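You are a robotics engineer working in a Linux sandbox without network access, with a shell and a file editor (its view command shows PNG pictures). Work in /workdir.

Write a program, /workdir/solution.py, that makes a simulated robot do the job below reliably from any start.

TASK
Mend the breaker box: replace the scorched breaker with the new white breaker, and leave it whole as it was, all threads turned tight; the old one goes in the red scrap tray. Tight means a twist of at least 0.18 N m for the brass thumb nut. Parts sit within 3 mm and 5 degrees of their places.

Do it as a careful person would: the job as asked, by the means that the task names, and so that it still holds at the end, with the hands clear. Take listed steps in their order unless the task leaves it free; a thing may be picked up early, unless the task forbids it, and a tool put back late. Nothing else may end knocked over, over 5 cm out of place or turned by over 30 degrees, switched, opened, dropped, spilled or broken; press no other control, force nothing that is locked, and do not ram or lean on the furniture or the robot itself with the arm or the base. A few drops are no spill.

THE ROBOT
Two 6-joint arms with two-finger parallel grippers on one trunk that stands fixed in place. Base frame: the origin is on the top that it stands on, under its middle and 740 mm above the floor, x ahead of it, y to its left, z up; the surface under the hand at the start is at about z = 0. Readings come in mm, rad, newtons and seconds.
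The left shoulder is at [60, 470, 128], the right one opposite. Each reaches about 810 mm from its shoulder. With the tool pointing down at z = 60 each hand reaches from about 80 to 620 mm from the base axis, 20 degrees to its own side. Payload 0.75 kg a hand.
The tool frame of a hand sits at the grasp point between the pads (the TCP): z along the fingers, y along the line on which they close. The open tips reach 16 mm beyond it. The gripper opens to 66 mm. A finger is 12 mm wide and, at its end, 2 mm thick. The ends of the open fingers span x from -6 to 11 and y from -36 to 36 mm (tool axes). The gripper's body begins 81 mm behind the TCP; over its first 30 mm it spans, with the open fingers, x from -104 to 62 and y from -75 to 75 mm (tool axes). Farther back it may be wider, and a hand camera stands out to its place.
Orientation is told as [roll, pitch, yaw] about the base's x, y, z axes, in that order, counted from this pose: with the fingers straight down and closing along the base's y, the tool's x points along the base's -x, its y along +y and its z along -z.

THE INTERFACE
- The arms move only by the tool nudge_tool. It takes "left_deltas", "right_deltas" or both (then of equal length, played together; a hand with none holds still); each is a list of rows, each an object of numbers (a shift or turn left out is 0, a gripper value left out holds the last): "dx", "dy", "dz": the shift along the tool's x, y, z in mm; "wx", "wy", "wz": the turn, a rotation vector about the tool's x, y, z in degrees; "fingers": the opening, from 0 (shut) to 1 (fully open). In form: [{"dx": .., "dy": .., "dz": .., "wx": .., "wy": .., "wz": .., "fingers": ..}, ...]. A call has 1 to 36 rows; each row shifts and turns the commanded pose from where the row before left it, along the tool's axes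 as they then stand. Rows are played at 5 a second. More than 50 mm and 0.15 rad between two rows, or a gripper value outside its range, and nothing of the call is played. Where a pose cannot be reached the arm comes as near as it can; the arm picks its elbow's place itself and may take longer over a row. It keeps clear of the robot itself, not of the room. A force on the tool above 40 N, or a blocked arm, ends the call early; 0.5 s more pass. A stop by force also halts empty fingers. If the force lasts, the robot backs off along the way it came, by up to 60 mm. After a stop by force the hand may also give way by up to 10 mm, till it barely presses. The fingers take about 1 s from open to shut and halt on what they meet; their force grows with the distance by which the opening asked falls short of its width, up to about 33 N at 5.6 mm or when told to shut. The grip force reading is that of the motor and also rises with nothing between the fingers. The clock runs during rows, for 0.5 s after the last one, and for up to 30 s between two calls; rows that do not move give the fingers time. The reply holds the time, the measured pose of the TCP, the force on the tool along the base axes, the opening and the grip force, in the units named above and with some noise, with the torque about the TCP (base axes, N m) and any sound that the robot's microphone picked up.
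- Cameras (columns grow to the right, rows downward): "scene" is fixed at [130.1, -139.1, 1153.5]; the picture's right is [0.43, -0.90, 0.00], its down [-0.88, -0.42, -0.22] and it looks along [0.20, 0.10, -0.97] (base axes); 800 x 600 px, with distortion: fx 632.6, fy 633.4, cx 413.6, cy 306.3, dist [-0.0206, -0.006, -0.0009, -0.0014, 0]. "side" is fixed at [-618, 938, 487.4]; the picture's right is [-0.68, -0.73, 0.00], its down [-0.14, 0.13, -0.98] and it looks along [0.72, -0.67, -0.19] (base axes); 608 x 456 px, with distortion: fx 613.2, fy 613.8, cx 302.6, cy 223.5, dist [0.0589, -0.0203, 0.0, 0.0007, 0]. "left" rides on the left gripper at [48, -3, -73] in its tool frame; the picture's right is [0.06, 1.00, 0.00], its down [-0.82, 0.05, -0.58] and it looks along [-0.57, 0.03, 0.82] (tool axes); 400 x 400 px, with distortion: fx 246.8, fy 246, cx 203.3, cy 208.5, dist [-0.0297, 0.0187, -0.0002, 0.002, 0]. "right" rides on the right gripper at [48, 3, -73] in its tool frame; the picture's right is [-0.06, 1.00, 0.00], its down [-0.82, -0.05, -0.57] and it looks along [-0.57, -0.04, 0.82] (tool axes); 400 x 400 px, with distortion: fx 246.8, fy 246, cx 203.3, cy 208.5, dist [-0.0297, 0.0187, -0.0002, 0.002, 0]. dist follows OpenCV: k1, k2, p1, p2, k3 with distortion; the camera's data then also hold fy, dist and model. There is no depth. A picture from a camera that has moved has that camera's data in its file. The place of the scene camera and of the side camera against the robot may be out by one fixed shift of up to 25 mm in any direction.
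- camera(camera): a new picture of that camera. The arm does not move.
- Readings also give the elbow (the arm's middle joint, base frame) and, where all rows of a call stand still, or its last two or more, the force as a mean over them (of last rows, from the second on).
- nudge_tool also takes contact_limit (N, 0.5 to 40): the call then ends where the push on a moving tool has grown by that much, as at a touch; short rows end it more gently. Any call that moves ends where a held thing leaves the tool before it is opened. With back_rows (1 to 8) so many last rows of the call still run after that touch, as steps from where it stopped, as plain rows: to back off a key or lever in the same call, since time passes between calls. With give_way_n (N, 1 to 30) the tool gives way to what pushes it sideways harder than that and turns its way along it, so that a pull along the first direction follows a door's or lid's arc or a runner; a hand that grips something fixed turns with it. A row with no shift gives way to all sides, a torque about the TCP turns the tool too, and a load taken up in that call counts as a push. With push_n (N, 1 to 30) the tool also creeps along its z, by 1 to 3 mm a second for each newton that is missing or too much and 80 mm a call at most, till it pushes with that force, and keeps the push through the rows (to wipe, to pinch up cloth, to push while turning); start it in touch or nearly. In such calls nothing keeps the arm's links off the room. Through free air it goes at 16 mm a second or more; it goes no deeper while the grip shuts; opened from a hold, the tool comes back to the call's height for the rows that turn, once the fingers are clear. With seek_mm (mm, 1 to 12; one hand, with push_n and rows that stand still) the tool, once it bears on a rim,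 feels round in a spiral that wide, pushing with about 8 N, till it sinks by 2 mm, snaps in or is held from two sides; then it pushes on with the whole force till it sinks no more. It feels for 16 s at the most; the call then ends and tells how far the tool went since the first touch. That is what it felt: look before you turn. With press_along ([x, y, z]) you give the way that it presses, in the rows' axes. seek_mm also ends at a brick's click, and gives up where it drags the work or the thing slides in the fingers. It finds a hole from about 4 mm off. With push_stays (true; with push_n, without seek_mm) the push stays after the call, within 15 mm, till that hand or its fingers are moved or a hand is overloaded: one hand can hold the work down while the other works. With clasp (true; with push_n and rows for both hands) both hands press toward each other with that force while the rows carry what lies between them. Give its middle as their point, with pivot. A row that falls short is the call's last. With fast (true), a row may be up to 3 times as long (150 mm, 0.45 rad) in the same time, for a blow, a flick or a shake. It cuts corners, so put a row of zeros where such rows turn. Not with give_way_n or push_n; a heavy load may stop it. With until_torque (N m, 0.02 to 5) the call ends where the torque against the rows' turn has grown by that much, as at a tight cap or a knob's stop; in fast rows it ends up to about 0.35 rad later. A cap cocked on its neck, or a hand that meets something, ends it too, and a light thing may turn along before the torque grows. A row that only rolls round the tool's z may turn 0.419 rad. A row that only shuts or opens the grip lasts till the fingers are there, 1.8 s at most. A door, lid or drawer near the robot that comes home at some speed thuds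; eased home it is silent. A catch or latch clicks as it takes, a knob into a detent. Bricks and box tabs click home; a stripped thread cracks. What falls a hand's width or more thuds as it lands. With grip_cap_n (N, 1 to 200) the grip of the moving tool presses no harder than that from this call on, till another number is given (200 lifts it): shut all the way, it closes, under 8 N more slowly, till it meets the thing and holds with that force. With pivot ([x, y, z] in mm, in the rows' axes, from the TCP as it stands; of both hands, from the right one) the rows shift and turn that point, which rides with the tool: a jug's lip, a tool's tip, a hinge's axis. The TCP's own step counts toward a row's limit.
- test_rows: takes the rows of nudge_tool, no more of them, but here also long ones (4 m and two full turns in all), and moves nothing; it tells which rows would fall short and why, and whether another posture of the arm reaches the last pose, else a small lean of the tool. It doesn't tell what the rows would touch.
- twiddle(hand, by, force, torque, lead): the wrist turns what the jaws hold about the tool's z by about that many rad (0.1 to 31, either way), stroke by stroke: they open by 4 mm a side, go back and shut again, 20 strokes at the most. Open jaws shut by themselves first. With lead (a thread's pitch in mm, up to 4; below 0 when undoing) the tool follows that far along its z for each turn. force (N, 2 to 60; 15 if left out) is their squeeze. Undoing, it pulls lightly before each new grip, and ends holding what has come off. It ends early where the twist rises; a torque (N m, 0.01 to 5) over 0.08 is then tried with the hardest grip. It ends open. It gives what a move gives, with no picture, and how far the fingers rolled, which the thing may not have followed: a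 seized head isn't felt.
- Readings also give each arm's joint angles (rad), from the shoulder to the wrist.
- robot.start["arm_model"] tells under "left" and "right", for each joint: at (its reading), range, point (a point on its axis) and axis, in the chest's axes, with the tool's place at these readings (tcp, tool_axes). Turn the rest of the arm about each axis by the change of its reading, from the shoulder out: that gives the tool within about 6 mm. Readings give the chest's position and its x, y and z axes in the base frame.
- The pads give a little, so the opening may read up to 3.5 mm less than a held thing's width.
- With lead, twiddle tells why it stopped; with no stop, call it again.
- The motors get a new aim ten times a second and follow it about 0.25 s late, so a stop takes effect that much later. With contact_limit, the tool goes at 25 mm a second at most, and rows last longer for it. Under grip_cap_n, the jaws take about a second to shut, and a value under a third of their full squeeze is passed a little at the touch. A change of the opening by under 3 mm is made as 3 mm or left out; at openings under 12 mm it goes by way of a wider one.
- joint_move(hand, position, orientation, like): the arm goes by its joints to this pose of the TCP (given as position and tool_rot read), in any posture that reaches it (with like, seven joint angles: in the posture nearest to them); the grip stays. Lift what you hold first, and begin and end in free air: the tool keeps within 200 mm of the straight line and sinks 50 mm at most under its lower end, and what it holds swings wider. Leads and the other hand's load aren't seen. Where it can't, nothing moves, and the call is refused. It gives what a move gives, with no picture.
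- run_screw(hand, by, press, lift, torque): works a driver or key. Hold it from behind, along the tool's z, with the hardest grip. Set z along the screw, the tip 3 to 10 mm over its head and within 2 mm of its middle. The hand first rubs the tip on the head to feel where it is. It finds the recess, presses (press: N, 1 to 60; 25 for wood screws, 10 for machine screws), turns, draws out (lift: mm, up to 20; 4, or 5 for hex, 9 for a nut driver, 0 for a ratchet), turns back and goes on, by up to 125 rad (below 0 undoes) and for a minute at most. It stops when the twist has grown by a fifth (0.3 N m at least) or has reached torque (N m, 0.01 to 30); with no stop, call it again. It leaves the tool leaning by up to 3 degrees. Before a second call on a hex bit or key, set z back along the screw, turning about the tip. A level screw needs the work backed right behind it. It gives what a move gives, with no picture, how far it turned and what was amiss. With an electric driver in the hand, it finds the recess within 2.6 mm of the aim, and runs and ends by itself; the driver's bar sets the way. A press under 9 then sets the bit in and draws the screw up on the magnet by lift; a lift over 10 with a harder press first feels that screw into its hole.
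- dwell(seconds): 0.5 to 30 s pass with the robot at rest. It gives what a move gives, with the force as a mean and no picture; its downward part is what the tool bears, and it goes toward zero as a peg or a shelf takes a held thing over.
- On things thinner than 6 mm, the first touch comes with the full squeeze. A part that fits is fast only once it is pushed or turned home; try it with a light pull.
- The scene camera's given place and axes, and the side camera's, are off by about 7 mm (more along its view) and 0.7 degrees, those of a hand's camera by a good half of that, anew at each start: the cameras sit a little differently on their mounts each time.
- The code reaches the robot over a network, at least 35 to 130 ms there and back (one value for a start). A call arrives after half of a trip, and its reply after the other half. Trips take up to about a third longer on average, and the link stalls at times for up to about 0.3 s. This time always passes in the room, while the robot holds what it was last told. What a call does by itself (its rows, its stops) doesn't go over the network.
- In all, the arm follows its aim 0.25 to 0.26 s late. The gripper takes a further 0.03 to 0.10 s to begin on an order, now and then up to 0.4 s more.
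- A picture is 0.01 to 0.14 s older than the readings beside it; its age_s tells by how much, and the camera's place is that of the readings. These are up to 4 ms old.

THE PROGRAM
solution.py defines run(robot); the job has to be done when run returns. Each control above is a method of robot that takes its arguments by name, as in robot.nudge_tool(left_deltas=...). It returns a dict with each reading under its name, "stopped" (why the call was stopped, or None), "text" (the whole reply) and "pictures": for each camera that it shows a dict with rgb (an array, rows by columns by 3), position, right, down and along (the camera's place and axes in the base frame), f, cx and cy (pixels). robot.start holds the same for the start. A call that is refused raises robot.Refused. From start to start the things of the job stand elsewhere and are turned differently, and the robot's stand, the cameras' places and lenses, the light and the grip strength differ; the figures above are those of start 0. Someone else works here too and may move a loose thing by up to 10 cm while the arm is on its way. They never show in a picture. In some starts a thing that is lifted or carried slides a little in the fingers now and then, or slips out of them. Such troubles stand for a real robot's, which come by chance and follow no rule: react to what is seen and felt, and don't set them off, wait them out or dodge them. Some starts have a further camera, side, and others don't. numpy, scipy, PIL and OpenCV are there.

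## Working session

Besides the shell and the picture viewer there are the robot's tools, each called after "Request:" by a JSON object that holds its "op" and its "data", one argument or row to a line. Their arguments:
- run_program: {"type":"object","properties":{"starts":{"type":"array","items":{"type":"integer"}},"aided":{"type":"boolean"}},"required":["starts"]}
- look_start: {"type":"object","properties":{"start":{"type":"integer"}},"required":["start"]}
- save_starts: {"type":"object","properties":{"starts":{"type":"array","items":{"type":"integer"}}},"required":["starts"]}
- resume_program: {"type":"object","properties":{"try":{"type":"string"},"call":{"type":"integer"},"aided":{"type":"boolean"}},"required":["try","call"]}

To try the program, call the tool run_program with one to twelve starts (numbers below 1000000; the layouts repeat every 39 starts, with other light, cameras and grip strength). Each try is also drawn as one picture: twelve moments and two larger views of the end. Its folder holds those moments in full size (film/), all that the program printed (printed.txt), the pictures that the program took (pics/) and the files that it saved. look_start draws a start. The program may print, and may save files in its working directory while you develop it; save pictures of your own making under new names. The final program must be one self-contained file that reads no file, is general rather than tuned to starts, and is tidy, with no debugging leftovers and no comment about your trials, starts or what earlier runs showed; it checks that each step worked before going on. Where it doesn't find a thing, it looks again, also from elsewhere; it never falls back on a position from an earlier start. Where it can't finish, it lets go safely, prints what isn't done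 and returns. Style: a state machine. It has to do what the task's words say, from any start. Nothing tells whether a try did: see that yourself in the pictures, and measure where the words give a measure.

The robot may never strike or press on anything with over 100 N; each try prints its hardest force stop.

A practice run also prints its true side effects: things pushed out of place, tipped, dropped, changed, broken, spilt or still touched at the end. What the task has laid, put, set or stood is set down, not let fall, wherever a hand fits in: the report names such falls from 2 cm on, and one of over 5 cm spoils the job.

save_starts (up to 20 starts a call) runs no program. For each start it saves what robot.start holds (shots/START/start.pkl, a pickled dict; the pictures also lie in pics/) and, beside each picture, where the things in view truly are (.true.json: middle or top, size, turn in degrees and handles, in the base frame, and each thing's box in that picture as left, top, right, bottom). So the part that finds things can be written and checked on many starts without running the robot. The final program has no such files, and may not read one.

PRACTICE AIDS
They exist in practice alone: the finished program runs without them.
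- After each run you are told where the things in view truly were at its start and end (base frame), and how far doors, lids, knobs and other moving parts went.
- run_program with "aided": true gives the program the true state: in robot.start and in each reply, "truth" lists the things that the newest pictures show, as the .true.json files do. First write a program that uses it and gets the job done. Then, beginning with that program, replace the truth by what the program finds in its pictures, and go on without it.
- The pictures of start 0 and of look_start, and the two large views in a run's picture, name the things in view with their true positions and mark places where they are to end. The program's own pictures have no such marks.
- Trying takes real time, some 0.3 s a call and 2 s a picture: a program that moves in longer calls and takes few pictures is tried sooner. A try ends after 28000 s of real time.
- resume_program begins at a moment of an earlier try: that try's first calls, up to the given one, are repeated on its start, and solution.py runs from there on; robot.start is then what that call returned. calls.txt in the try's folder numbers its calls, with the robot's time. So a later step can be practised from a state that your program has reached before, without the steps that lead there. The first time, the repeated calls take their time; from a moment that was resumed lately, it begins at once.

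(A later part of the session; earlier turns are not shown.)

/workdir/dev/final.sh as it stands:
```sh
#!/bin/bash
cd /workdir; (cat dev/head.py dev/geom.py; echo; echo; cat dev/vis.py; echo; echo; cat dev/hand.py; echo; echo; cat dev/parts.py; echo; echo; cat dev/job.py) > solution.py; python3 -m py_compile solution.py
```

```bash
cd /workdir; dev/final.sh; cat dev/head.py dev/geom.py; cat dev/hand.py
```

```text
"""Replace the scorched breaker in the breaker box.

The thumb nuts, the cover and the busbar come off and are parked, the scorched breaker goes into the scrap tray, and
the box is built up again round the new breaker.  The arms are soft, so every close move is corrected by the hand's
camera, which fits edge models of the parts to its pictures.  The state machine is the class Job at the end.
"""
import collections
import functools
import itertools
import math

import cv2
import numpy as np
from scipy.optimize import least_squares
from scipy.spatial.transform import Rotation

# --------------------------------------------------------------------------
# Poses are 4 x 4 matrices in mm.  A twist is [shift, rotation vector].
# --------------------------------------------------------------------------
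TOOL_DOWN = np.diag([-1.0, 1.0, -1.0])
inv = np.linalg.inv


def pose(place=(0, 0, 0), axes=None):
    T = np.eye(4)
    T[:3, 3] = place
    if axes is not None:
        T[:3, :3] = axes
    return T


def turn(vector):
    return Rotation.from_rotvec(vector).as_matrix()


def turn_vector(axes):
    return Rotation.from_matrix(axes).as_rotvec()


def turned(x=0.0, y=0.0, z=0.0):
    """A pure turn, by a rotation vector in degrees."""
    return pose(axes=turn(np.radians((x, y, z))))


def flat(x, y, z, yaw=0.0):
    """Pose of a level thing; yaw in degrees."""
    return pose((x, y, z)) @ turned(z=yaw)


def hand_pose(x, y, z, yaw):
    """Tool pose with the fingers down."""
    return flat(x, y, z, yaw) @ pose(axes=TOOL_DOWN)


def apply(T, points):
    return np.asarray(points, float) @ T[:3, :3].T + T[:3, 3]


def from_twist(v):
    return pose(v[:3], turn(v[3:]))


def to_twist(T):
    return np.r_[T[:3, 3], turn_vector(T[:3, :3])]


def raised(T, height):
    return pose((0, 0, height)) @ T


def backed(T, distance):
    """A tool pose drawn back along its fingers."""
    return T @ pose((0, 0, -distance))


def swung(T, point, vector):
    """T turned about a point by a rotation vector, both in the frame that T is given in."""
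    return pose(point, turn(vector)) @ pose(-np.asarray(point, float)) @ T


def yaw_of(T):
    return math.degrees(math.atan2(T[1, 0] - T[0, 1], T[0, 0] + T[1, 1]))


def hand_yaw(T):
    return yaw_of(T @ pose(axes=TOOL_DOWN))


def tilt_of(T):
    return math.degrees(math.acos(np.clip(T[2, 2], -1, 1)))


def hand_tilt(T):
    return 180 - tilt_of(T)


def apart(one, other):
    """Distance and angle in degrees between two poses."""
    twist = to_twist(inv(one) @ other)
    return np.linalg.norm(twist[:3]), math.degrees(np.linalg.norm(twist[3:]))


def wrap(degrees):
    return (degrees + 180) % 360 - 180


def spread(shift, angle):
    """Standard deviations of a twist, from mm and degrees."""
    return np.r_[np.broadcast_to(shift, 3), np.radians(np.broadcast_to(angle, 3))]


def unit(vectors):
    return vectors / np.maximum(np.linalg.norm(vectors, axis=-1, keepdims=True), 1e-9)


def lattice(*ranges):
    return np.array(list(itertools.product(*ranges)), float)


# --------------------------------------------------------------------------
# Moving: a hand with soft joints whose readings are corrected by its camera.
# --------------------------------------------------------------------------
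FULL_OPENING = 66.0
FINGER_EDGES = (((8.4, 1.9, 15.9), (13.4, 12.7, -8.8), 14),      # outline of one finger; y from its pad
                ((8.4, -0.1, 15.9), (-1.4, -0.1, 15.9), 6),
                ((-1.4, -0.1, 15.9), (-22.1, 5.7, -40.8), 22))
FINGER_HULL = np.array([(9.6, -1, 17), (-3, -1, 17), (-28, 6, -50), (-28, 60, -50), (19, 60, -50), (19, 28, -32)])
HAND_BODY = np.vstack([lattice(np.linspace(-104, 62, 12), np.linspace(-75, 75, 11), (-74, -111)),     # with a margin
                       lattice((35, 52, 70), (-22, 0, 22), (-62,))])                                 # its camera
MOUNTS = {"left": pose((48, -3, -73), turn((-0.4902, -0.4611, 1.4598))),
          "right": pose((48, 3, -73), turn((-0.4691, -0.4983, 1.5745)))}
JOINTS = [0, 1, 3, 4, 5, 6]
JOINT_PLAY = np.radians([0.15, 0.8, 0.55, 0.14, 0.3, 0.2])       # how far a joint trails its aim, at first guess
JOINT_JERK = np.radians([0.05, 0.14, 0.12, 0.07, 0.12, 0.14])    # scatter of a step that goes on the same way
JOINT_STILL = np.radians([0.015, 0.03, 0.03, 0.05, 0.04, 0.08])  # smaller steps are left out
JOINT_PACE = np.array([0.06, 0.06, 0.08, 0.12, 0.12, 0.13])      # rad a row through free air
ELBOW_ROOM = 30.0                                                # how far an elbow may stand out beyond its shoulder
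TRUNK_ROOM = 85.0                                                # from the trunk's axis to that of a hand's body
CRUISE = 106.0                                                   # nothing on the table is this tall
SLIDE = 15.0                                                     # how far a load may slide down in the fingers
BLOCKED = 27.0                                                   # N, more than the joints' friction makes
STILL = {"dx": 0.0}


class Trouble(Exception):
    """A step did not work."""


def hand_points(opening):
    """Points on the fingers and the body of a hand, in its tool frame."""
    tip, root = lattice((-3, 3, 9), (0, 3), (16,)), lattice((-40, -8, 25), (0, 42), (-80,))
    finger = np.linspace(tip, root, 25).reshape(-1, 3) + (0, opening / 2, 0)
    return np.vstack([finger, finger * (1, -1, 1), HAND_BODY])


class Kinematics:
    def __init__(self, start, side):
        model, chest = start["arm_model"][side], pose(start["chest position"], np.array(start["chest axes"]).T)
        self.at, self.range = np.array(model["at"])[JOINTS], np.array(model["range"])[JOINTS]
        self.points = apply(chest, model["point"])[JOINTS]
        self.axes = unit(np.array(model["axis"])[JOINTS] @ chest[:3, :3].T)
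        self.tool = chest @ pose(model["tcp"], Rotation.from_matrix(np.array(model["tool_axes"]).T).as_matrix())
        self.shoulder = self.points[1]
        self.mirror = np.sign(self.axes[0, 2])                   # the sense of the first and the last joint

    def forward(self, angles):
        """The tool's pose, its slope by each joint, and the elbow's place."""
        T, axes, points = np.eye(4), [], []
        for axis, point, spin in zip(self.axes, self.points, turn(self.axes * (angles - self.at)[:, None])):
            axes.append(T[:3, :3] @ axis)
            points.append(apply(T, point))
            T = T @ pose(point - spin @ point, spin)
        T = T @ self.tool
        return T, np.hstack([np.cross(axes, T[:3, 3] - np.array(points)), axes]).T, points[2]

    def inverse(self, goal, angles):
        """Joint angles near the given ones for a tool pose, or None."""
        for _ in range(40):
            T, slope, _ = self.forward(angles)
            miss = np.r_[goal[:3, 3] - T[:3, 3], turn_vector(goal[:3, :3] @ T[:3, :3].T)]
            if np.abs(miss / spread(0.01, 0.002)).max() < 1:
                return angles
            step = np.linalg.lstsq(slope, miss, rcond=None)[0]
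            angles = angles + step * min(1.0, 0.35 / np.abs(step).max())
        return None

    def allows(self, angles, margin=0.09, elbow_room=ELBOW_ROOM):
        return (angles is not None and (np.minimum(angles - self.range[:, 0], self.range[:, 1] - angles) > margin).all()
                and abs(self.forward(angles)[2][1]) < abs(self.shoulder[1]) + elbow_room)


class Hand:
    def __init__(self, robot, side):
        self.robot, self.side = robot, side
        self.arm = Kinematics(robot.start, side)
        self.mount = MOUNTS[side]
        self.shift, self.tilt = np.zeros(3), np.eye(3)       # true pose against the read one
        self.width_offset = 0.0
        self.play = JOINT_PLAY.copy()                        # by this much a moving joint trails its aim
        self.lag_doubt = np.array([np.diag([play, 0.3 * play]) ** 2 for play in JOINT_PLAY])    # of each aim and play
        self.going = np.zeros(6)                             # the way each joint went last; 0 amid its play
        self.load, self.grip, self.grasp = None, None, None  # the part held, how, and its pose in the tool frame
        self.share = 0.0                                     # of that part's edges, the most that a picture has shown
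        self.jolted, self.knocked = False, False             # whether it may have turned since, a little or a lot
        self.pops, self.snaps = 0, 0                         # catches heard to open and to shut
        self.read(robot.start)
        self.aim = self.angles.copy()

    def read(self, reply):
        self.reply = reply
        axes = Rotation.from_euler("xyz", reply[self.side + "_tool_rot"]).as_matrix() @ TOOL_DOWN
        self.reading = pose(reply[self.side + "_position"], axes)
        rounded = np.array(reply[self.side + "_joint angles"])[JOINTS]
        exact = self.arm.inverse(self.reading, rounded)
        self.angles = rounded if exact is None else exact
        self.width = reply[self.side + "_grip_width"] + self.width_offset
        self.force = np.array(reply[self.side + "_contact_force"])
        self.twist = reply[self.side + "_wrist_torque"][2]

    @property
    def pose(self):
        return self.as_true(self.reading)

    @property
    def wrist(self):
        """The roll of the wrist in degrees, clockwise as seen from above."""
        return self.arm.mirror * math.degrees(self.angles[5])

    @property
    def carried(self):
        return [] if self.load is None else [(self.load.solid, self.pose @ self.grasp)]

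    def holds(self):
        return abs(self.width + 1.5 - self.grip.width) < 4

    def slip(self):
        """The twist about the pads by which the load lies otherwise than its grip was planned."""
        return to_twist(pose(-PADS) @ self.grasp @ self.grip.pose @ pose(PADS))

    def squared_grasp(self):
        """The grasp as the pads force it to be: its slide along them and its turn about their axis are all that is kept."""
        return pose(PADS) @ from_twist(self.slip() * (1, 0, 1, 0, 1, 0)) @ pose(-PADS) @ inv(self.grip.pose)

    def as_true(self, T):
        return pose(T[:3, 3] + self.shift, self.tilt @ T[:3, :3])

    def as_read(self, T):
        return pose(T[:3, 3] - self.shift, self.tilt.T @ T[:3, :3])

    def correct(self, true_pose):
        self.shift = true_pose[:3, 3] - self.reading[:3, 3]
        self.tilt = turn(turn_vector(true_pose[:3, :3] @ self.reading[:3, :3].T))

    # ---- planning ----

    def distance(self, point):
        return np.linalg.norm((point - self.arm.shoulder)[:2])

    def heading(self, point):
        return math.degrees(math.atan2(*(point - self.arm.shoulder)[1::-1]))

    def posture(self, goal, near=None):
        """The joint angles that give a true pose with the elbow up and both it and the wrist bent, or None."""
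        goal = self.as_read(goal)
        if near is None:
            heading = self.heading(goal[:3, 3])
            swing, roll = self.arm.mirror * np.radians((heading, wrap(heading - hand_yaw(goal))))
            near = np.array([swing, 0.3, 1.5, 0.0, 1.35, roll])
        angles = self.arm.inverse(goal, near)
        return angles if self.arm.allows(angles) and min(angles[2], angles[4]) > 0.4 and abs(angles[3]) < 1.5 else None

    def reach(self, goal, near=None, most=30):
        """The goal with the fingers leant, from or toward the shoulder, as little as the arm asks, and its posture."""
        axis = np.cross(unit((goal[:3, 3] - self.arm.shoulder) * (1, 1, 0)), (0, 0, 1))
        for lean in np.radians(sorted(range(-most, most + 1, 2), key=abs)):
            leant = swung(goal, goal[:3, 3], lean * axis)
            clear = all(math.hypot(*backed(leant, back)[:2, 3]) > TRUNK_ROOM for back in (80, 150, 220))
            angles = self.posture(leant, near) if clear else None
            if angles is not None:
                return leant, angles
        raise Trouble("the %s hand cannot reach %s" % (self.side, goal[:3, 3].round()))

    def reaches(self, goal, most=0):
        try:
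            return self.reach(goal, most=most) is not None
        except Trouble:
            return False

    def way_to(self, goal, step, angle_step=5.5):
        """Joint angles along the straight way to a true pose, turning round the side that the wrist allows."""
        goal, start = self.as_read(goal), self.reading
        spin = turn_vector(goal[:3, :3] @ start[:3, :3].T)
        line = goal[:3, 3] - start[:3, 3]
        size = np.linalg.norm(spin)
        for spin in (spin, spin * (1 - 2 * math.pi / size)) if size > 0.5 else (spin,):
            count = max(1, math.ceil(np.linalg.norm(line) / step), math.ceil(np.degrees(np.linalg.norm(spin)) / angle_step))
            way = [self.angles]
            for part in np.arange(1, count + 1) / count:
                way.append(self.arm.inverse(pose(start[:3, 3] + part * line, turn(part * spin) @ start[:3, :3]), way[-1]))
                if not self.arm.allows(way[-1], 0.03, ELBOW_ROOM + 15):
                    break
            else:
                return way[1:]
        raise Trouble("the %s hand cannot reach its goal" % self.side)

    # ---- moving ----

    def call(self, rows, **options):
        """Play rows; returns why they stopped early, or None."""
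        self.read(self.robot.nudge_tool(**{self.side + "_deltas": rows}, **options))
        heard = self.reply.get("heard") or ""
        self.pops, self.snaps = self.pops + heard.count("pop"), self.snaps + heard.count("snap")
        stop = self.reply["stopped"] or next((key for key in self.reply if "out of reach" in key), None)
        if stop:
            self.aim, self.going = self.angles.copy(), np.zeros(6)
        return stop

    def rows_to(self, aim):
        def rows_for(change):
            twist = to_twist(change)
            if np.linalg.norm(twist[:3]) > 48 or np.linalg.norm(twist[3:]) > 0.145:
                half = from_twist(twist / 2)
                return rows_for(half) + rows_for(inv(half) @ change)
            return [dict(zip(("dx", "dy", "dz", "wx", "wy", "wz"), np.r_[twist[:3], np.degrees(twist[3:])].tolist()))]

        before, self.aim = self.aim, aim
        return rows_for(inv(self.arm.forward(before)[0]) @ self.arm.forward(aim)[0])

    def follow(self, way, rest=0, free=True, **options):
        """Pass through joint angles, each joint's aim leading by its play."""
        before, at, going, rows = self.angles, self.angles, np.zeros(6), []
        for angles in way:
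            moving = np.abs(angles - at) > JOINT_STILL
            going, at = np.where(moving, np.sign(angles - at), going), np.where(moving, angles, at)
            rows += self.rows_to(np.where(moving, angles + going * self.play, self.aim))
        self.going = np.where(going == 0, self.going, going)
        rows += [STILL] * rest
        for first in range(0, len(rows), 36):
            stop = self.call(rows[first:first + 36], **options)
            if stop:
                raise Trouble("the %s hand was stopped: %s" % (self.side, stop))
        if free:
            self.learn_play(going, self.angles - before)

    def learn_play(self, going, gone):
        """A Kalman step on the aim, which is never read, and the play of each joint that was told to go."""
        self.lag_doubt[:, 0, 0] += ((0.1 + 2.5 * np.abs(gone).max()) * JOINT_PLAY) ** 2
        self.lag_doubt[:, 1, 1] += (0.04 * JOINT_PLAY) ** 2
        for j in np.flatnonzero(going):
            way, doubt = going[j], self.lag_doubt[j]
            surprise = self.aim[j] - self.angles[j] - way * self.play[j]
            if -0.003 < gone[j] * way < JOINT_STILL[j]:
                surprise = way * max(way * surprise + JOINT_JERK[j], 0.0)
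            linked = doubt @ (1, way)
            gain = linked / (linked @ (1, way) + JOINT_JERK[j] ** 2)
            self.aim[j] -= gain[0] * surprise
            self.play[j] = np.clip(self.play[j] + gain[1] * surprise, 0.4 * JOINT_PLAY[j], 1.8 * JOINT_PLAY[j])
            doubt -= np.outer(gain, linked)

    def move(self, goal, step=30.0, **options):
        """Go straight to a true pose."""
        self.follow(self.way_to(goal, step), **options)

    def travel(self, goal, **options):
        """Rise, and go over all things on the table to a goal or to above it, all joints turning evenly."""
        points = hand_points(self.width)
        if self.load is not None:
            points = np.vstack([points, apply(self.grasp, self.load.shell) + (0, 0, SLIDE)])

        def lack(T):
            return max(0.0, CRUISE - apply(T, points)[:, 2].min())

        for tries in itertools.count():
            if lack(self.pose) < 5:
                break
            if tries > 3:
                raise Trouble("the %s hand does not rise" % self.side)
            heights = np.arange(lack(self.pose) + 2, 0, -20)[::-1]
            self.follow([self.reach(raised(self.pose, height), self.angles)[1] for height in heights])
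        way, end = [], self.reach(raised(goal, lack(goal)))[1]
        for angles in np.linspace(self.angles, end, math.ceil(np.abs((end - self.angles) / JOINT_PACE).max()) + 2)[1:]:
            T = self.as_true(self.arm.forward(angles)[0])
            way.append(self.reach(raised(T, lack(T)), angles)[1] if lack(T) > 2 else angles)
        self.follow(way, **options)

    def miss(self, goal, point=(0, 0, 0)):
        """The twist that would bring a point of the tool to where the goal has it."""
        now = self.pose
        return np.r_[apply(goal, point) - apply(now, point), turn_vector(goal[:3, :3] @ now[:3, :3].T)]

    def adjust(self, goal, limits, point=(0, 0, 0), **options):
        """One small move toward a goal, by those joints that bring more than they scatter."""
        slope = self.arm.forward(self.angles)[1]
        slope[:3] += np.cross(slope[3:].T, self.pose[:3, :3] @ point).T
        slope, miss = slope / limits[:, None], self.miss(goal, point) / limits

        def plan(used):
            step = np.linalg.lstsq(slope * used, miss, rcond=1e-7)[0] * used
            scatter = np.where(step * self.going > 0, JOINT_JERK, JOINT_JERK + 0.15 * JOINT_PLAY) * used
            return ((miss - slope @ step) ** 2).sum() + ((slope * scatter) ** 2).sum(), step

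        step = min(map(plan, np.array(list(itertools.product((0, 1), repeat=6)))[1:]), key=lambda each: each[0])[1]
        self.follow([self.angles + step * min(1.0, 0.12 / np.abs(step).max())], **options)

    def settle(self, goal, across=1.0, height=2.0, angle=0.8, point=(0, 0, 0)):
        """Adjust until the hand is within these limits of the goal; they widen if that takes long."""
        limits = spread((across, across, height), angle)
        for tries in range(16):
            miss = self.miss(goal, point) / limits
            if max(np.hypot(*miss[:2]), abs(miss[2]), np.linalg.norm(miss[3:])) <= 1 + 0.012 * tries ** 2:
                return
            if np.linalg.norm(self.force) > BLOCKED:
                break
            self.adjust(goal, limits, point)
        raise Trouble("the %s hand does not get to its goal" % self.side)

    def push(self, force, way=(0, 0, -1), rows=8, **options):
        """Creep along a way in the base frame till the hand pushes so hard; the aim then leads by 7 mm and 1 more a newton."""
        if not self.call([STILL] * rows, push_n=force, press_along=(way @ self.pose[:3, :3]).tolist(), **options):
            aim = self.arm.forward(self.aim)[0]
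            crept = np.multiply(way, 7 + force - (aim - self.reading)[:3, 3] @ way)
            self.aim, self.going = self.arm.inverse(pose(crept) @ aim, self.aim), np.zeros(6)
            self.lag_doubt[:, 0, 0] += (0.5 * JOINT_PLAY) ** 2

    def fingers_row(self, opening):
        return {"fingers": opening / FULL_OPENING}

    def roll_rows(self, degrees, step=23.5):
        """Rows that turn the wrist alone; above 0 is clockwise as seen from above."""
        count = max(1, math.ceil(abs(degrees) / step))
        self.aim[5] += self.arm.mirror * math.radians(degrees)
        self.going[5] = self.arm.mirror * np.sign(degrees)
        return [{"wz": degrees / count}] * count

    def relax_rows(self):
        """Rows that take the strain off the joints, so that a jolt moves none of them."""
        self.going = np.zeros(6)
        return self.rows_to(self.angles.copy())

    def open(self, opening):
        self.load = None
        self.call([self.fingers_row(min(opening, FULL_OPENING)), STILL])

    def shut(self, force):
        self.call(self.relax_rows() + [self.fingers_row(0), STILL], grip_cap_n=force)

    # ---- its camera ----

    def look(self):
        view = View(self.robot.camera(camera=self.side)["pictures"][self.side], self.pose @ self.mount)
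        finger = FINGER_HULL + (0, self.width / 2, 0)
        view.free[view.shadow([apply(self.pose, finger * (1, side, 1)) for side in (-1, 1)])] = 0
        return view

    def find_camera(self):
        """Fit the camera's place on the hand to the outline of the fingers at three openings; tells whether it fits."""
        shots = []
        for opening in (18.0, 42.0, FULL_OPENING):
            self.open(opening)
            self.call([STILL])
            shots.append((View(self.robot.camera(camera=self.side)["pictures"][self.side]), self.width - self.width_offset))
        parts = [np.linspace(0.15, 0.9, count)[:, None] for *_, count in FINGER_EDGES]
        line = np.vstack([np.add(a, part * np.subtract(b, a)) for (a, b, _), part in zip(FINGER_EDGES, parts)])
        along = np.vstack([np.tile(unit(np.subtract(b, a)), (count, 1)) for a, b, count in FINGER_EDGES])

        def both(points, width=0.0):
            return np.vstack([(points + (0, width / 2, 0)) * (1, side, 1) for side in (-1, 1)])

        def outline(view, width, v):
            view.camera = pose(v[:3] + MOUNTS[self.side][:3, 3], turn(v[3:6]) @ MOUNTS[self.side][:3, :3])
            pixels, normals = view.normals(both(line, width + v[6]), both(along))
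            inside = view.project(both(np.tile((-3.0, 10.0, -10.0), (len(line), 1)), width))
            return pixels, normals * np.sign(((pixels - inside) * normals).sum(1, keepdims=True))

        def misses(v):
            return np.concatenate([((outline(*shot, v)[0] - found) * normals).sum(1)
                                   for shot, (found, normals) in zip(shots, edges)])

        doubt, v = np.r_[spread(4.0, 0.25), 0.4], np.zeros(7)
        grid = np.stack(np.meshgrid(*[np.arange(-15, 15.1, 1.5)] * 3), -1).reshape(-1, 1, 3)
        score = 0.0
        for view, width in shots:
            normals = outline(view, width, v)[1]
            pixels = view.project((both(line, width) - grid).reshape(-1, 3)).reshape(len(grid), -1, 2)
            rise = view.colours_at(pixels + 4 * normals).max(2) - view.colours_at(pixels - 4 * normals).max(2)
            score = score + np.clip(rise, -20, 60).sum(1)
        v[:3] = grid[score.argmax(), 0]
        for reach in (7, 4, 2):
            edges = []
            for view, width in shots:
                pixels, normals = outline(view, width, v)
                offsets, steps = view.steps(pixels, normals, reach)[:2]
                rise = np.maximum(steps.mean(2), 0)
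                weight = rise ** 4 * (np.abs(offsets - offsets[rise.argmax(1), None]) < 2.1) + 1e-9
                edges.append((pixels + normals * ((weight @ offsets) / weight.sum(1))[:, None], normals))
            v = least_squares(lambda v: np.r_[np.arcsinh(misses(v) / 0.4), 0.5 * v / doubt], v, x_scale=doubt).x
        if (np.abs(misses(v)) < 0.7).mean() < 0.7:
            return False
        outline(*shots[0], v)
        self.mount, self.width_offset = shots[0][0].camera, v[6]
        return True
```

```bash
cd /workdir; cat dev/vis.py
```

```text
# --------------------------------------------------------------------------
# Seeing: colours tell where a thing may be, its edges tell how it lies.
# --------------------------------------------------------------------------
TEAL, TABLE = (75, 110, 113), (186, 169, 145)          # the board and the table top


class Solid:
    """A rigid thing of blocks (x0, x1, y0, y1, z0, z1, colour) and upright drums (x, y, r, z0, z1, colour).

    If only some of its edges are sharp in a picture, sharp(x, y, z) tells their points.  Its creases may not show at all.
    The points on the wall of a wide drum have a bulge, their normal: they are edges only where the view grazes them.
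    """

    def __init__(self, blocks=(), drums=(), sharp=None, creases=True):
        self.drums = list(drums)
        self.low = np.array([block[0:6:2] for block in blocks], float).reshape(-1, 3)
        self.high = np.array([block[1:6:2] for block in blocks], float).reshape(-1, 3)
        self.colours = np.array([piece[-1] for piece in (*blocks, *drums)], float)
        self.hulls, points, tangents = [], [], []
        for low, high in zip(self.low, self.high):
            self.hulls.append(lattice(*zip(low, high)))
            for axis, length in enumerate(high - low):
                count = int(length / min(3.0, 1.0 + length / 12)) if length > 2.5 else 0
                for corner in ((0, 0), (0, 1), (1, 0), (1, 1)):
                    edge = np.tile(np.where(np.insert(corner, axis, 0), high, low), (count, 1))
                    edge[:, axis] += length * (np.arange(count) + 0.5) / max(count, 1)
                    points.append(edge)
                    tangents.append(np.tile(np.eye(3)[axis], (count, 1)))
        bulges = [np.zeros_like(edge) for edge in points]
        for x, y, radius, z0, z1, _ in drums:
            angle = np.linspace(0, 2 * math.pi, 48 if radius > 5.5 else 24 if radius > 2.7 else 12, endpoint=False)
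            ring = np.c_[np.cos(angle), np.sin(angle), np.zeros(len(angle))]
            for z in (z0, z1, *np.linspace(z0, z1, 7)[1:-1])[:7 if radius > 5.5 else 2]:
                points.append((x, y, z) + radius * ring)
                tangents.append(np.cross((0, 0, 1), ring) if z in (z0, z1) else np.tile((0, 0, 1), (len(ring), 1)))
                bulges.append(ring * (z not in (z0, z1)))
            self.hulls.append(np.vstack([(x, y, z) + radius * ring for z in (z0, z1)]))
        kept = [sharp is None or sharp(*point) for point in np.vstack(points)]
        self.points, self.tangents, self.bulges = (np.vstack(each)[kept] for each in (points, tangents, bulges))
        self.creases = np.full(len(self.points), creases)

    def cast(self, eye, rays):
        """For each ray: its parameter at the first hit (inf for none), and the colour and the normal there."""
        rays = np.where(np.abs(rays) < 1e-9, 1e-9, rays)
        one, other = (self.low - eye) / rays[:, None], (self.high - eye) / rays[:, None]
        enter, leave = np.minimum(one, other), np.maximum(one, other).min(2)
        normals, enter = [-np.eye(3)[enter.argmax(2)] * np.sign(rays)[:, None]], enter.max(2)
        hits = [np.where((enter < leave) & (enter > 0), enter, np.inf)]
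        for x, y, radius, z0, z1, _ in self.drums:
            offset = eye[:2] - (x, y)
            a, b = (rays[:, :2] ** 2).sum(1), rays[:, :2] @ offset
            square = b * b - a * (offset @ offset - radius ** 2)
            root = np.sqrt(np.maximum(square, 0))
            one, other = (z0 - eye[2]) / rays[:, 2], (z1 - eye[2]) / rays[:, 2]
            cap, wall = np.minimum(one, other), (-b - root) / a
            enter, leave = np.maximum(cap, wall), np.minimum(np.maximum(one, other), (-b + root) / a)
            hits.append(np.where((square > 0) & (enter < leave) & (enter > 0), enter, np.inf)[:, None])
            outward = np.c_[unit(offset + wall[:, None] * rays[:, :2]), np.zeros(len(rays))]
            normals.append(np.where((cap > wall)[:, None], -np.sign(rays) * (0, 0, 1), outward)[:, None])
        hits = np.hstack(hits)
        row, first = np.arange(len(rays)), hits.argmin(1)
        return hits[row, first], self.colours[first], np.hstack(normals)[row, first]


class Group:
    """Several (solid, pose) that act as one solid."""

    def __init__(self, placed):
        self.placed = list(placed)

    def points(self):
        return np.vstack([apply(T, solid.points) for solid, T in self.placed])

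    def tangents(self):
        return np.vstack([solid.tangents @ T[:3, :3].T for solid, T in self.placed])

    def bulges(self):
        return np.vstack([solid.bulges @ T[:3, :3].T for solid, T in self.placed])

    def creases(self):
        return np.concatenate([solid.creases for solid, _ in self.placed])

    def hulls(self):
        return [apply(T, hull) for solid, T in self.placed for hull in solid.hulls]

    def colours(self):
        return [colour for solid, _ in self.placed for colour in solid.colours]

    def cast(self, eye, rays):
        near, colour, normal = np.full(len(rays), np.inf), np.zeros((len(rays), 3)), np.zeros((len(rays), 3))
        for solid, T in self.placed:
            hit, paint, facing = solid.cast(apply(inv(T), eye), rays @ T[:3, :3])
            nearer = hit < near
            near[nearer], colour[nearer], normal[nearer] = hit[nearer], paint[nearer], facing[nearer] @ T[:3, :3].T
        return near, colour, normal


def chroma(rgb):
    rgb = np.asarray(rgb, np.float32) + 8
    return np.log(rgb[..., 0::2] / rgb[..., 1:2])


def tinted(tints, colour, slack=0.0):
    """Which of these chromas pass for a colour; strong colours vary more."""
    wanted = chroma(colour)
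    return np.linalg.norm(tints - wanted, axis=-1) < 0.075 + 0.3 * np.linalg.norm(wanted, axis=-1) + slack


class View:
    """One picture with the pose of its camera; free marks the pixels that the hand does not hide."""

    def __init__(self, picture, camera=None):
        self.smooth = cv2.GaussianBlur(picture["rgb"].astype(np.float32), (0, 0), 0.6)
        self.focal = np.array([picture["f"], picture.get("fy", picture["f"])])
        self.centre = np.array([picture["cx"], picture["cy"]])
        self.dist = np.array(picture.get("dist", np.zeros(5)), float)
        axes = Rotation.from_matrix(np.array([picture[k] for k in ("right", "down", "along")]).T).as_matrix()
        self.camera = pose(picture["position"], axes) if camera is None else camera
        self.free = np.zeros(self.smooth.shape[:2], np.uint8)
        self.free[4:-4, 4:-4] = 1

    @property
    def eye(self):
        return self.camera[:3, 3]

    def project(self, points):
        local = apply(inv(self.camera), points)
        x, y = np.clip(local[:, :2] / np.maximum(local[:, 2:], 1.0), -2, 2).T
        k1, k2, p1, p2 = self.dist[:4]
        square = x * x + y * y
        gain = 1 + k1 * square + k2 * square ** 2
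        bent = np.c_[x * gain + 2 * p1 * x * y + p2 * (square + 2 * x * x),
                     y * gain + 2 * p2 * x * y + p1 * (square + 2 * y * y)]
        return np.where(local[:, 2:] > 5, bent * self.focal + self.centre, -1000.0)

    def rays(self, pixels):
        matrix = np.array([[self.focal[0], 0, self.centre[0]], [0, self.focal[1], self.centre[1]], [0, 0, 1]])
        plane = cv2.undistortPoints(np.asarray(pixels, float).reshape(-1, 1, 2), matrix, self.dist).reshape(-1, 2)
        return np.c_[plane, np.ones(len(plane))] @ self.camera[:3, :3].T

    def pixels_per_mm(self, point):
        return self.focal[0] / np.linalg.norm(point - self.eye)

    def read(self, image, pixels):
        """The values of an image of the picture's size; 0 outside of it."""
        column, row = np.round(pixels).astype(int).T
        inside = (column >= 0) & (row >= 0) & (column < image.shape[1]) & (row < image.shape[0])
        return image[row * inside, column * inside] * inside

    def shadow(self, hulls, margin=0):
        """The pixels that these convex hulls cover, and a margin round them."""
        covered = np.zeros_like(self.free)
        for hull in hulls:
            pixels = self.project(hull)
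            pixels = pixels[pixels[:, 0] > -1000]
            if len(pixels) > 2:
                cv2.fillConvexPoly(covered, cv2.convexHull(np.round(pixels).astype(np.int32)), 1)
        return cv2.dilate(covered, np.ones((2 * margin + 1,) * 2, np.uint8)) > 0

    def balanced(self):
        """Chroma and brightness without the camera's cast and exposure, going by the board and the table."""
        tints, light = chroma(cv2.GaussianBlur(self.smooth, (0, 0), 0.8)), self.smooth.mean(2)
        usable = (self.free > 0) & (light > 40)
        counts = np.histogram2d(*tints[usable].T, bins=np.linspace(-0.81, 0.81, 82))[0]
        counts = np.sqrt(cv2.GaussianBlur(counts, (0, 0), 1.5))
        casts = lattice(range(-10, 11), range(-10, 11)).astype(int)
        score = sum(weight * counts[tuple((casts + np.round(chroma(colour) / 0.02).astype(int) + 40).T)]
                    for colour, weight in ((TEAL, 1.0), (TABLE, 0.7), ((200, 200, 200), 0.4)))
        tints = tints - 0.02 * casts[(score * (1 - (casts ** 2).sum(1) / 500)).argmax()]
        gains = np.concatenate([light[usable & tinted(tints, colour)] / np.mean(colour) for colour in (TEAL, TABLE)])
        return tints, light / (np.percentile(gains, 65) if len(gains) else 1.0)

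    def shows(self, colour, slack=0.0):
        tints, light = self.balanced
        return tinted(tints, colour, slack) & (light > np.mean(colour) * (0.62 if np.ptp(colour) < 20 else 0.3))

    def paint(self, colours):
        """How these colours of a model look in the view."""
        return colours

    def colours_at(self, pixels):
        pixels = pixels.astype(np.float32)
        return cv2.remap(self.smooth, pixels[..., 0], pixels[..., 1], cv2.INTER_LINEAR,
                         borderMode=cv2.BORDER_REPLICATE)

    def normals(self, points, tangents):
        pixels = self.project(points)
        along = unit(self.project(points + 0.1 * tangents) - pixels)
        return pixels, along[:, ::-1] * (1, -1)

    def steps(self, pixels, normals, reach):
        """Across the edges: offsets along the normals, and the step in colour, in chroma and the brightness there."""
        offsets = np.arange(-reach - 2, reach + 2.01, 0.5)
        line = pixels[:, None] + offsets[:, None] * normals[:, None]
        along = (normals[:, ::-1] * (1, -1))[:, None]
        profile = sum(self.colours_at(line + k * along) for k in (-1.2, 0, 1.2)) / 3
        tints = chroma(profile)
        return offsets[3:-3], profile[:, 4:-2] - profile[:, 2:-4], tints[:, 6:] - tints[:, :-6], profile[:, 3:-3].mean(2)


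class KeyedView(View):
    """A view in two tones: one colour where that shows, and the table's elsewhere."""

    def __init__(self, view, colour):
        self.__dict__.update(view.__dict__, colour=colour)
        self.smooth = cv2.GaussianBlur(np.where(view.shows(colour)[..., None], colour, TABLE).astype(np.float32), (0, 0), 1)

    def paint(self, colours):
        return np.where(tinted(chroma(colours), self.colour, 0.15)[..., None], self.colour, TABLE)


class Outline:
    """Those edge points of a solid that a view should show, with the colour step expected across each."""

    def __init__(self, view, solid, T, others=(), most=2500):
        scene = Group([(solid, T), *others])
        points, tangents = apply(T, solid.points), solid.tangents @ T[:3, :3].T
        grazed = np.abs((solid.bulges @ T[:3, :3].T * unit(points - view.eye)).sum(1)) < 0.12
        index = np.flatnonzero(view.read(view.free, view.project(points)) & grazed)
        index = index[::len(index) // most + 1]
        rays = points[index] - view.eye
        index = index[scene.cast(view.eye, rays)[0] > 1 - 0.25 / np.linalg.norm(rays, axis=1)]
        rays = points[index] - view.eye
        distance = np.linalg.norm(rays, axis=1)
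        across = np.cross(tangents[index], unit(rays))
        clear = np.linalg.norm(across, axis=1) > 0.3
        across = unit(across) * 1.3 * distance[:, None] / view.focal[0]
        near, colour, normal = map(np.array, zip(*(scene.cast(view.eye, rays + k * across) for k in (-1, 1))))
        colour[np.isinf(near)], normal[np.isinf(near)] = TABLE, (0, 0, 1)
        colour = view.paint(colour)
        step = colour[1] - colour[0]
        lit = np.diff(colour * (0.6 + 0.4 * np.maximum(normal[..., 2:], 0)), axis=0)[0]
        gap = np.ptp(np.minimum(near, 9), axis=0) * distance
        creased = ((normal[0] * normal[1]).sum(1) < 0.7) | (gap > 12)
        keep = clear & ((np.linalg.norm(step, axis=1) > 45) | (creased & solid.creases[index]))
        index = index[keep]
        self.points, self.tangents = solid.points[index], solid.tangents[index]
        pixels, normals = view.normals(points[index], tangents[index])
        side = np.sign(((view.project(points[index] + across[keep]) - pixels) * normals).sum(1))
        self.sure = ((np.linalg.norm(lit, axis=1) > 60) & ((step * lit).sum(1) >= 0))[keep]
        self.step = unit(lit[keep]) * (side * self.sure)[:, None]
        self.tint = np.diff(chroma(colour), axis=0)[0][keep] * side[:, None]

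    def place(self, view, T):
        return view.normals(apply(T, self.points), self.tangents @ T[:3, :3].T)

    def edges(self, view, T, reach):
        """Up to three picture edges near each point: pixels, normals, their offsets and their worth."""
        pixels, normals = self.place(view, T)
        offsets, steps, tints, brightness = view.steps(pixels, normals, reach)
        size = np.linalg.norm(steps, axis=2)
        agrees = (steps * self.step[:, None]).sum(2) / np.maximum(size, 1e-6)
        contrast = (self.tint ** 2).sum(1, keepdims=True)
        gain = np.where(self.sure[:, None] & (contrast <= 0.3), np.clip(0.6 + agrees, 0, 1), 0.8) / (brightness + 40)
        before, here, after = size[:, :-2], size[:, 1:-1], size[:, 2:]
        worth = np.clip((here * gain[:, 1:-1] - 0.02) / 0.08, 0, 1) * ((here >= before) & (here > after))
        tinged = (tints[:, 1:-1] * self.tint[:, None]).sum(2) / np.maximum(contrast, 0.01)
        worth *= np.where(contrast > 0.3, np.clip(5 * tinged - 0.5, 0, 1), 1.0)
        best = np.argsort(-worth * (1 + here / 1000) * (1 - 0.3 * np.abs(offsets[1:-1]) / reach), axis=1)[:, :3]
        place = offsets[1:-1] + 0.25 * (before - after) / np.minimum(before - 2 * here + after, -1e-6)
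        return pixels, normals, np.take_along_axis(place, best, 1), np.take_along_axis(worth, best, 1)


Fit = collections.namedtuple("Fit", "pose share count")   # count edge points were found, this share of those expected
NO_FIT = Fit(None, 0.0, 0)
PROBES = np.diag(spread(0.01, 0.005))


def merit(found):
    return found.share * found.count / (found.count + 25)


def overlap(view, solid, T, others, shown):
    """How well the pixels that a solid would cover agree with those of a mask near it, from 0 to 1."""
    near = view.shadow([apply(T, hull) for hull in solid.hulls], 12) & (view.free > 0)
    if not near.any():
        return 0.0
    rays = view.rays(np.argwhere(near)[:, ::-1])
    covered = Group([(solid, T)]).cast(view.eye, rays)[0] < Group(others).cast(view.eye, rays)[0]
    return (covered & shown[near]).sum() / ((covered | shown[near]).sum() + 1)


def fit(view, solid, T, doubt, others=(), pivot=None, reaches=(8, 5, 3, 2)):
    """Refine the pose T of a solid, which is right within doubt: a twist about the pivot, or about itself."""
    pivot = T if pivot is None else pivot
    carried, twist = inv(pivot) @ T, np.zeros(6)
    for reach in reaches:
        outline = Outline(view, solid, T, others)
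        if len(outline.points) < 10:
            return Fit(T, 0.0, 0)
        pixels, normals, offsets, worth = outline.edges(view, T, reach)

        def moved(v):
            return ((view.project(apply(pivot @ from_twist(v) @ carried, outline.points)) - pixels) * normals).sum(1)

        slope = np.stack([(moved(twist + probe) - moved(twist)) / probe.sum() for probe in PROBES], 1)
        for width in np.geomspace(0.6 * reach, max(0.2 * reach, 0.6), 5):
            misses = offsets - moved(twist)[:, None]
            weights = worth / (1 + (misses / width) ** 2) ** 2
            row, choice = np.arange(len(misses)), weights.argmax(1)
            miss, weight = misses[row, choice], weights[row, choice] / (1.5 * width) ** 2
            normal = slope.T @ (slope * weight[:, None]) + np.diag(doubt ** -2.0)
            twist = twist + np.linalg.solve(normal, slope.T @ (weight * miss) - twist / doubt ** 2)
        T = pivot @ from_twist(twist) @ carried
    found = (np.abs(miss) < 0.9) & (worth[row, choice] > 0.1)
    return Fit(T, found.mean(), int(found.sum()))


def search(view, solid, guesses, reach, others, slack):
    """Slide guessed poses, turned wrong by up to slack degrees, over the picture by up to reach mm.

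    Gives (score, pose, middle of its outline, shift in pixels) for each, the best first.
    """
    points = apply(guesses[0], solid.points)
    scale = view.pixels_per_mm(points.mean(0))
    coarse = np.clip(scale * np.linalg.norm(points.std(0)) * math.radians(slack) / 1.6, 1.0, 5.0)
    small = cv2.resize(cv2.GaussianBlur(view.smooth, (0, 0), coarse), None, fx=1 / coarse, fy=1 / coarse)
    free = cv2.resize(view.free.astype(np.float32), small.shape[1::-1], interpolation=cv2.INTER_AREA) > 0.99
    gain = (free / (small.mean(2) + 40))[..., None].astype(np.float32)
    span = int(min(reach * scale, 130) / coarse) + 1
    slopes = [np.pad(cv2.Sobel(small, cv2.CV_32F, *order) * gain / 8, ((span + 1,) * 2, (span + 1,) * 2, (0, 0)))
              for order in ((1, 0), (0, 1))]
    results = []
    for T in guesses:
        outline = Outline(view, solid, T, others, most=600)
        if len(outline.points) < 10:
            continue
        pixels, normals = outline.place(view, T)
        score = np.zeros((2 * span + 1,) * 2, np.float32)
        for pixel, normal, sure, wanted in zip(pixels, normals.astype(np.float32), outline.sure, outline.step):
            column, row = np.round((pixel + 0.5) / coarse + 0.5).astype(int)
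            window = np.s_[row:row + 2 * span + 1, column:column + 2 * span + 1]
            step = normal[0] * slopes[0][window] + normal[1] * slopes[1][window]
            score += np.clip(step @ wanted.astype(np.float32), -0.02, 0.05) if sure else 0.5 * np.minimum(np.abs(step).max(2), 0.05)
        shift = (np.array(np.unravel_index(score.argmax(), score.shape))[::-1] - span) * coarse
        results.append((score.max() / (len(pixels) + 20), T, apply(T, outline.points).mean(0), shift))
    return sorted(results, key=lambda result: -result[0])


def align(view, solid, guesses, doubt, reach, others=(), pivot=None, slack=3.0, keep=2):
    """The best fit that begins from any of the guesses, each slid, as far as the doubt allows, to where it matches."""
    best = Fit(guesses[0], 0.0, 0)
    for _, T, middle, shift in search(view, solid, guesses, reach, others, slack)[:keep]:
        about = T if pivot is None else pivot
        local, twist = apply(inv(about), [middle]), np.zeros(6)
        wanted = view.project([middle])[0] + shift
        for _ in range(3):
            at = np.array([view.project(apply(about @ from_twist(twist + v), local))[0] for v in (np.zeros(6), *PROBES)])
            slope = ((at[1:] - at[0]) / PROBES.sum(1)[:, None]).T * doubt
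            twist = twist + doubt * (slope.T @ np.linalg.solve(slope @ slope.T + 9 * np.eye(2), wanted - at[0]))
        T = about @ from_twist(twist) @ inv(about) @ T
        found = fit(view, solid, T, doubt, others, pivot, (12, 8, 5, 3, 2))
        best = max(best, fit(view, solid, found.pose, doubt, others, pivot, (4, 2)), key=merit)
    return best


def track(view, solid, T, doubt, reach, others=(), pivot=None, turns=((0, 0, 0),), drops=(0,), enough=0.7):
    """Fit a solid near T; if too small a share of it fits, also try it turned, dropped and slid by up to reach mm."""
    near = fit(view, solid, T, doubt, others, pivot)
    if near.share > enough:
        return near
    about = T if pivot is None else pivot
    guesses = [raised(about @ turned(*each) @ inv(about) @ T, -drop) for each in turns for drop in drops]
    far = align(view, solid, guesses, doubt, reach, others, pivot, keep=1 + len(drops))
    return far if merit(far) > merit(near) + 0.06 else near


def track_lean(view, solid, T, doubt, reach, others, pivot, leans=(), drops=(0,)):
    """Fit a slim thing of one colour; its edges look much alike at other leans about the pivot's y, so these must fit far better."""
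    keyed, fits = KeyedView(view, solid.colours[0]), []
    for lean in (0, *leans):
        guesses = [raised(pivot @ turned(y=lean) @ inv(pivot) @ T, -drop) for drop in drops]
        rough = align(keyed, solid, guesses, doubt, reach, others, pivot).pose
        fits.append(fit(view, solid, rough, doubt, others, rough @ inv(T) @ pivot, (3, 2)))
    best = max(fits, key=lambda found: found.share * (found.count > 30))
    return best if best.share > fits[0].share + 0.14 else fits[0]
```

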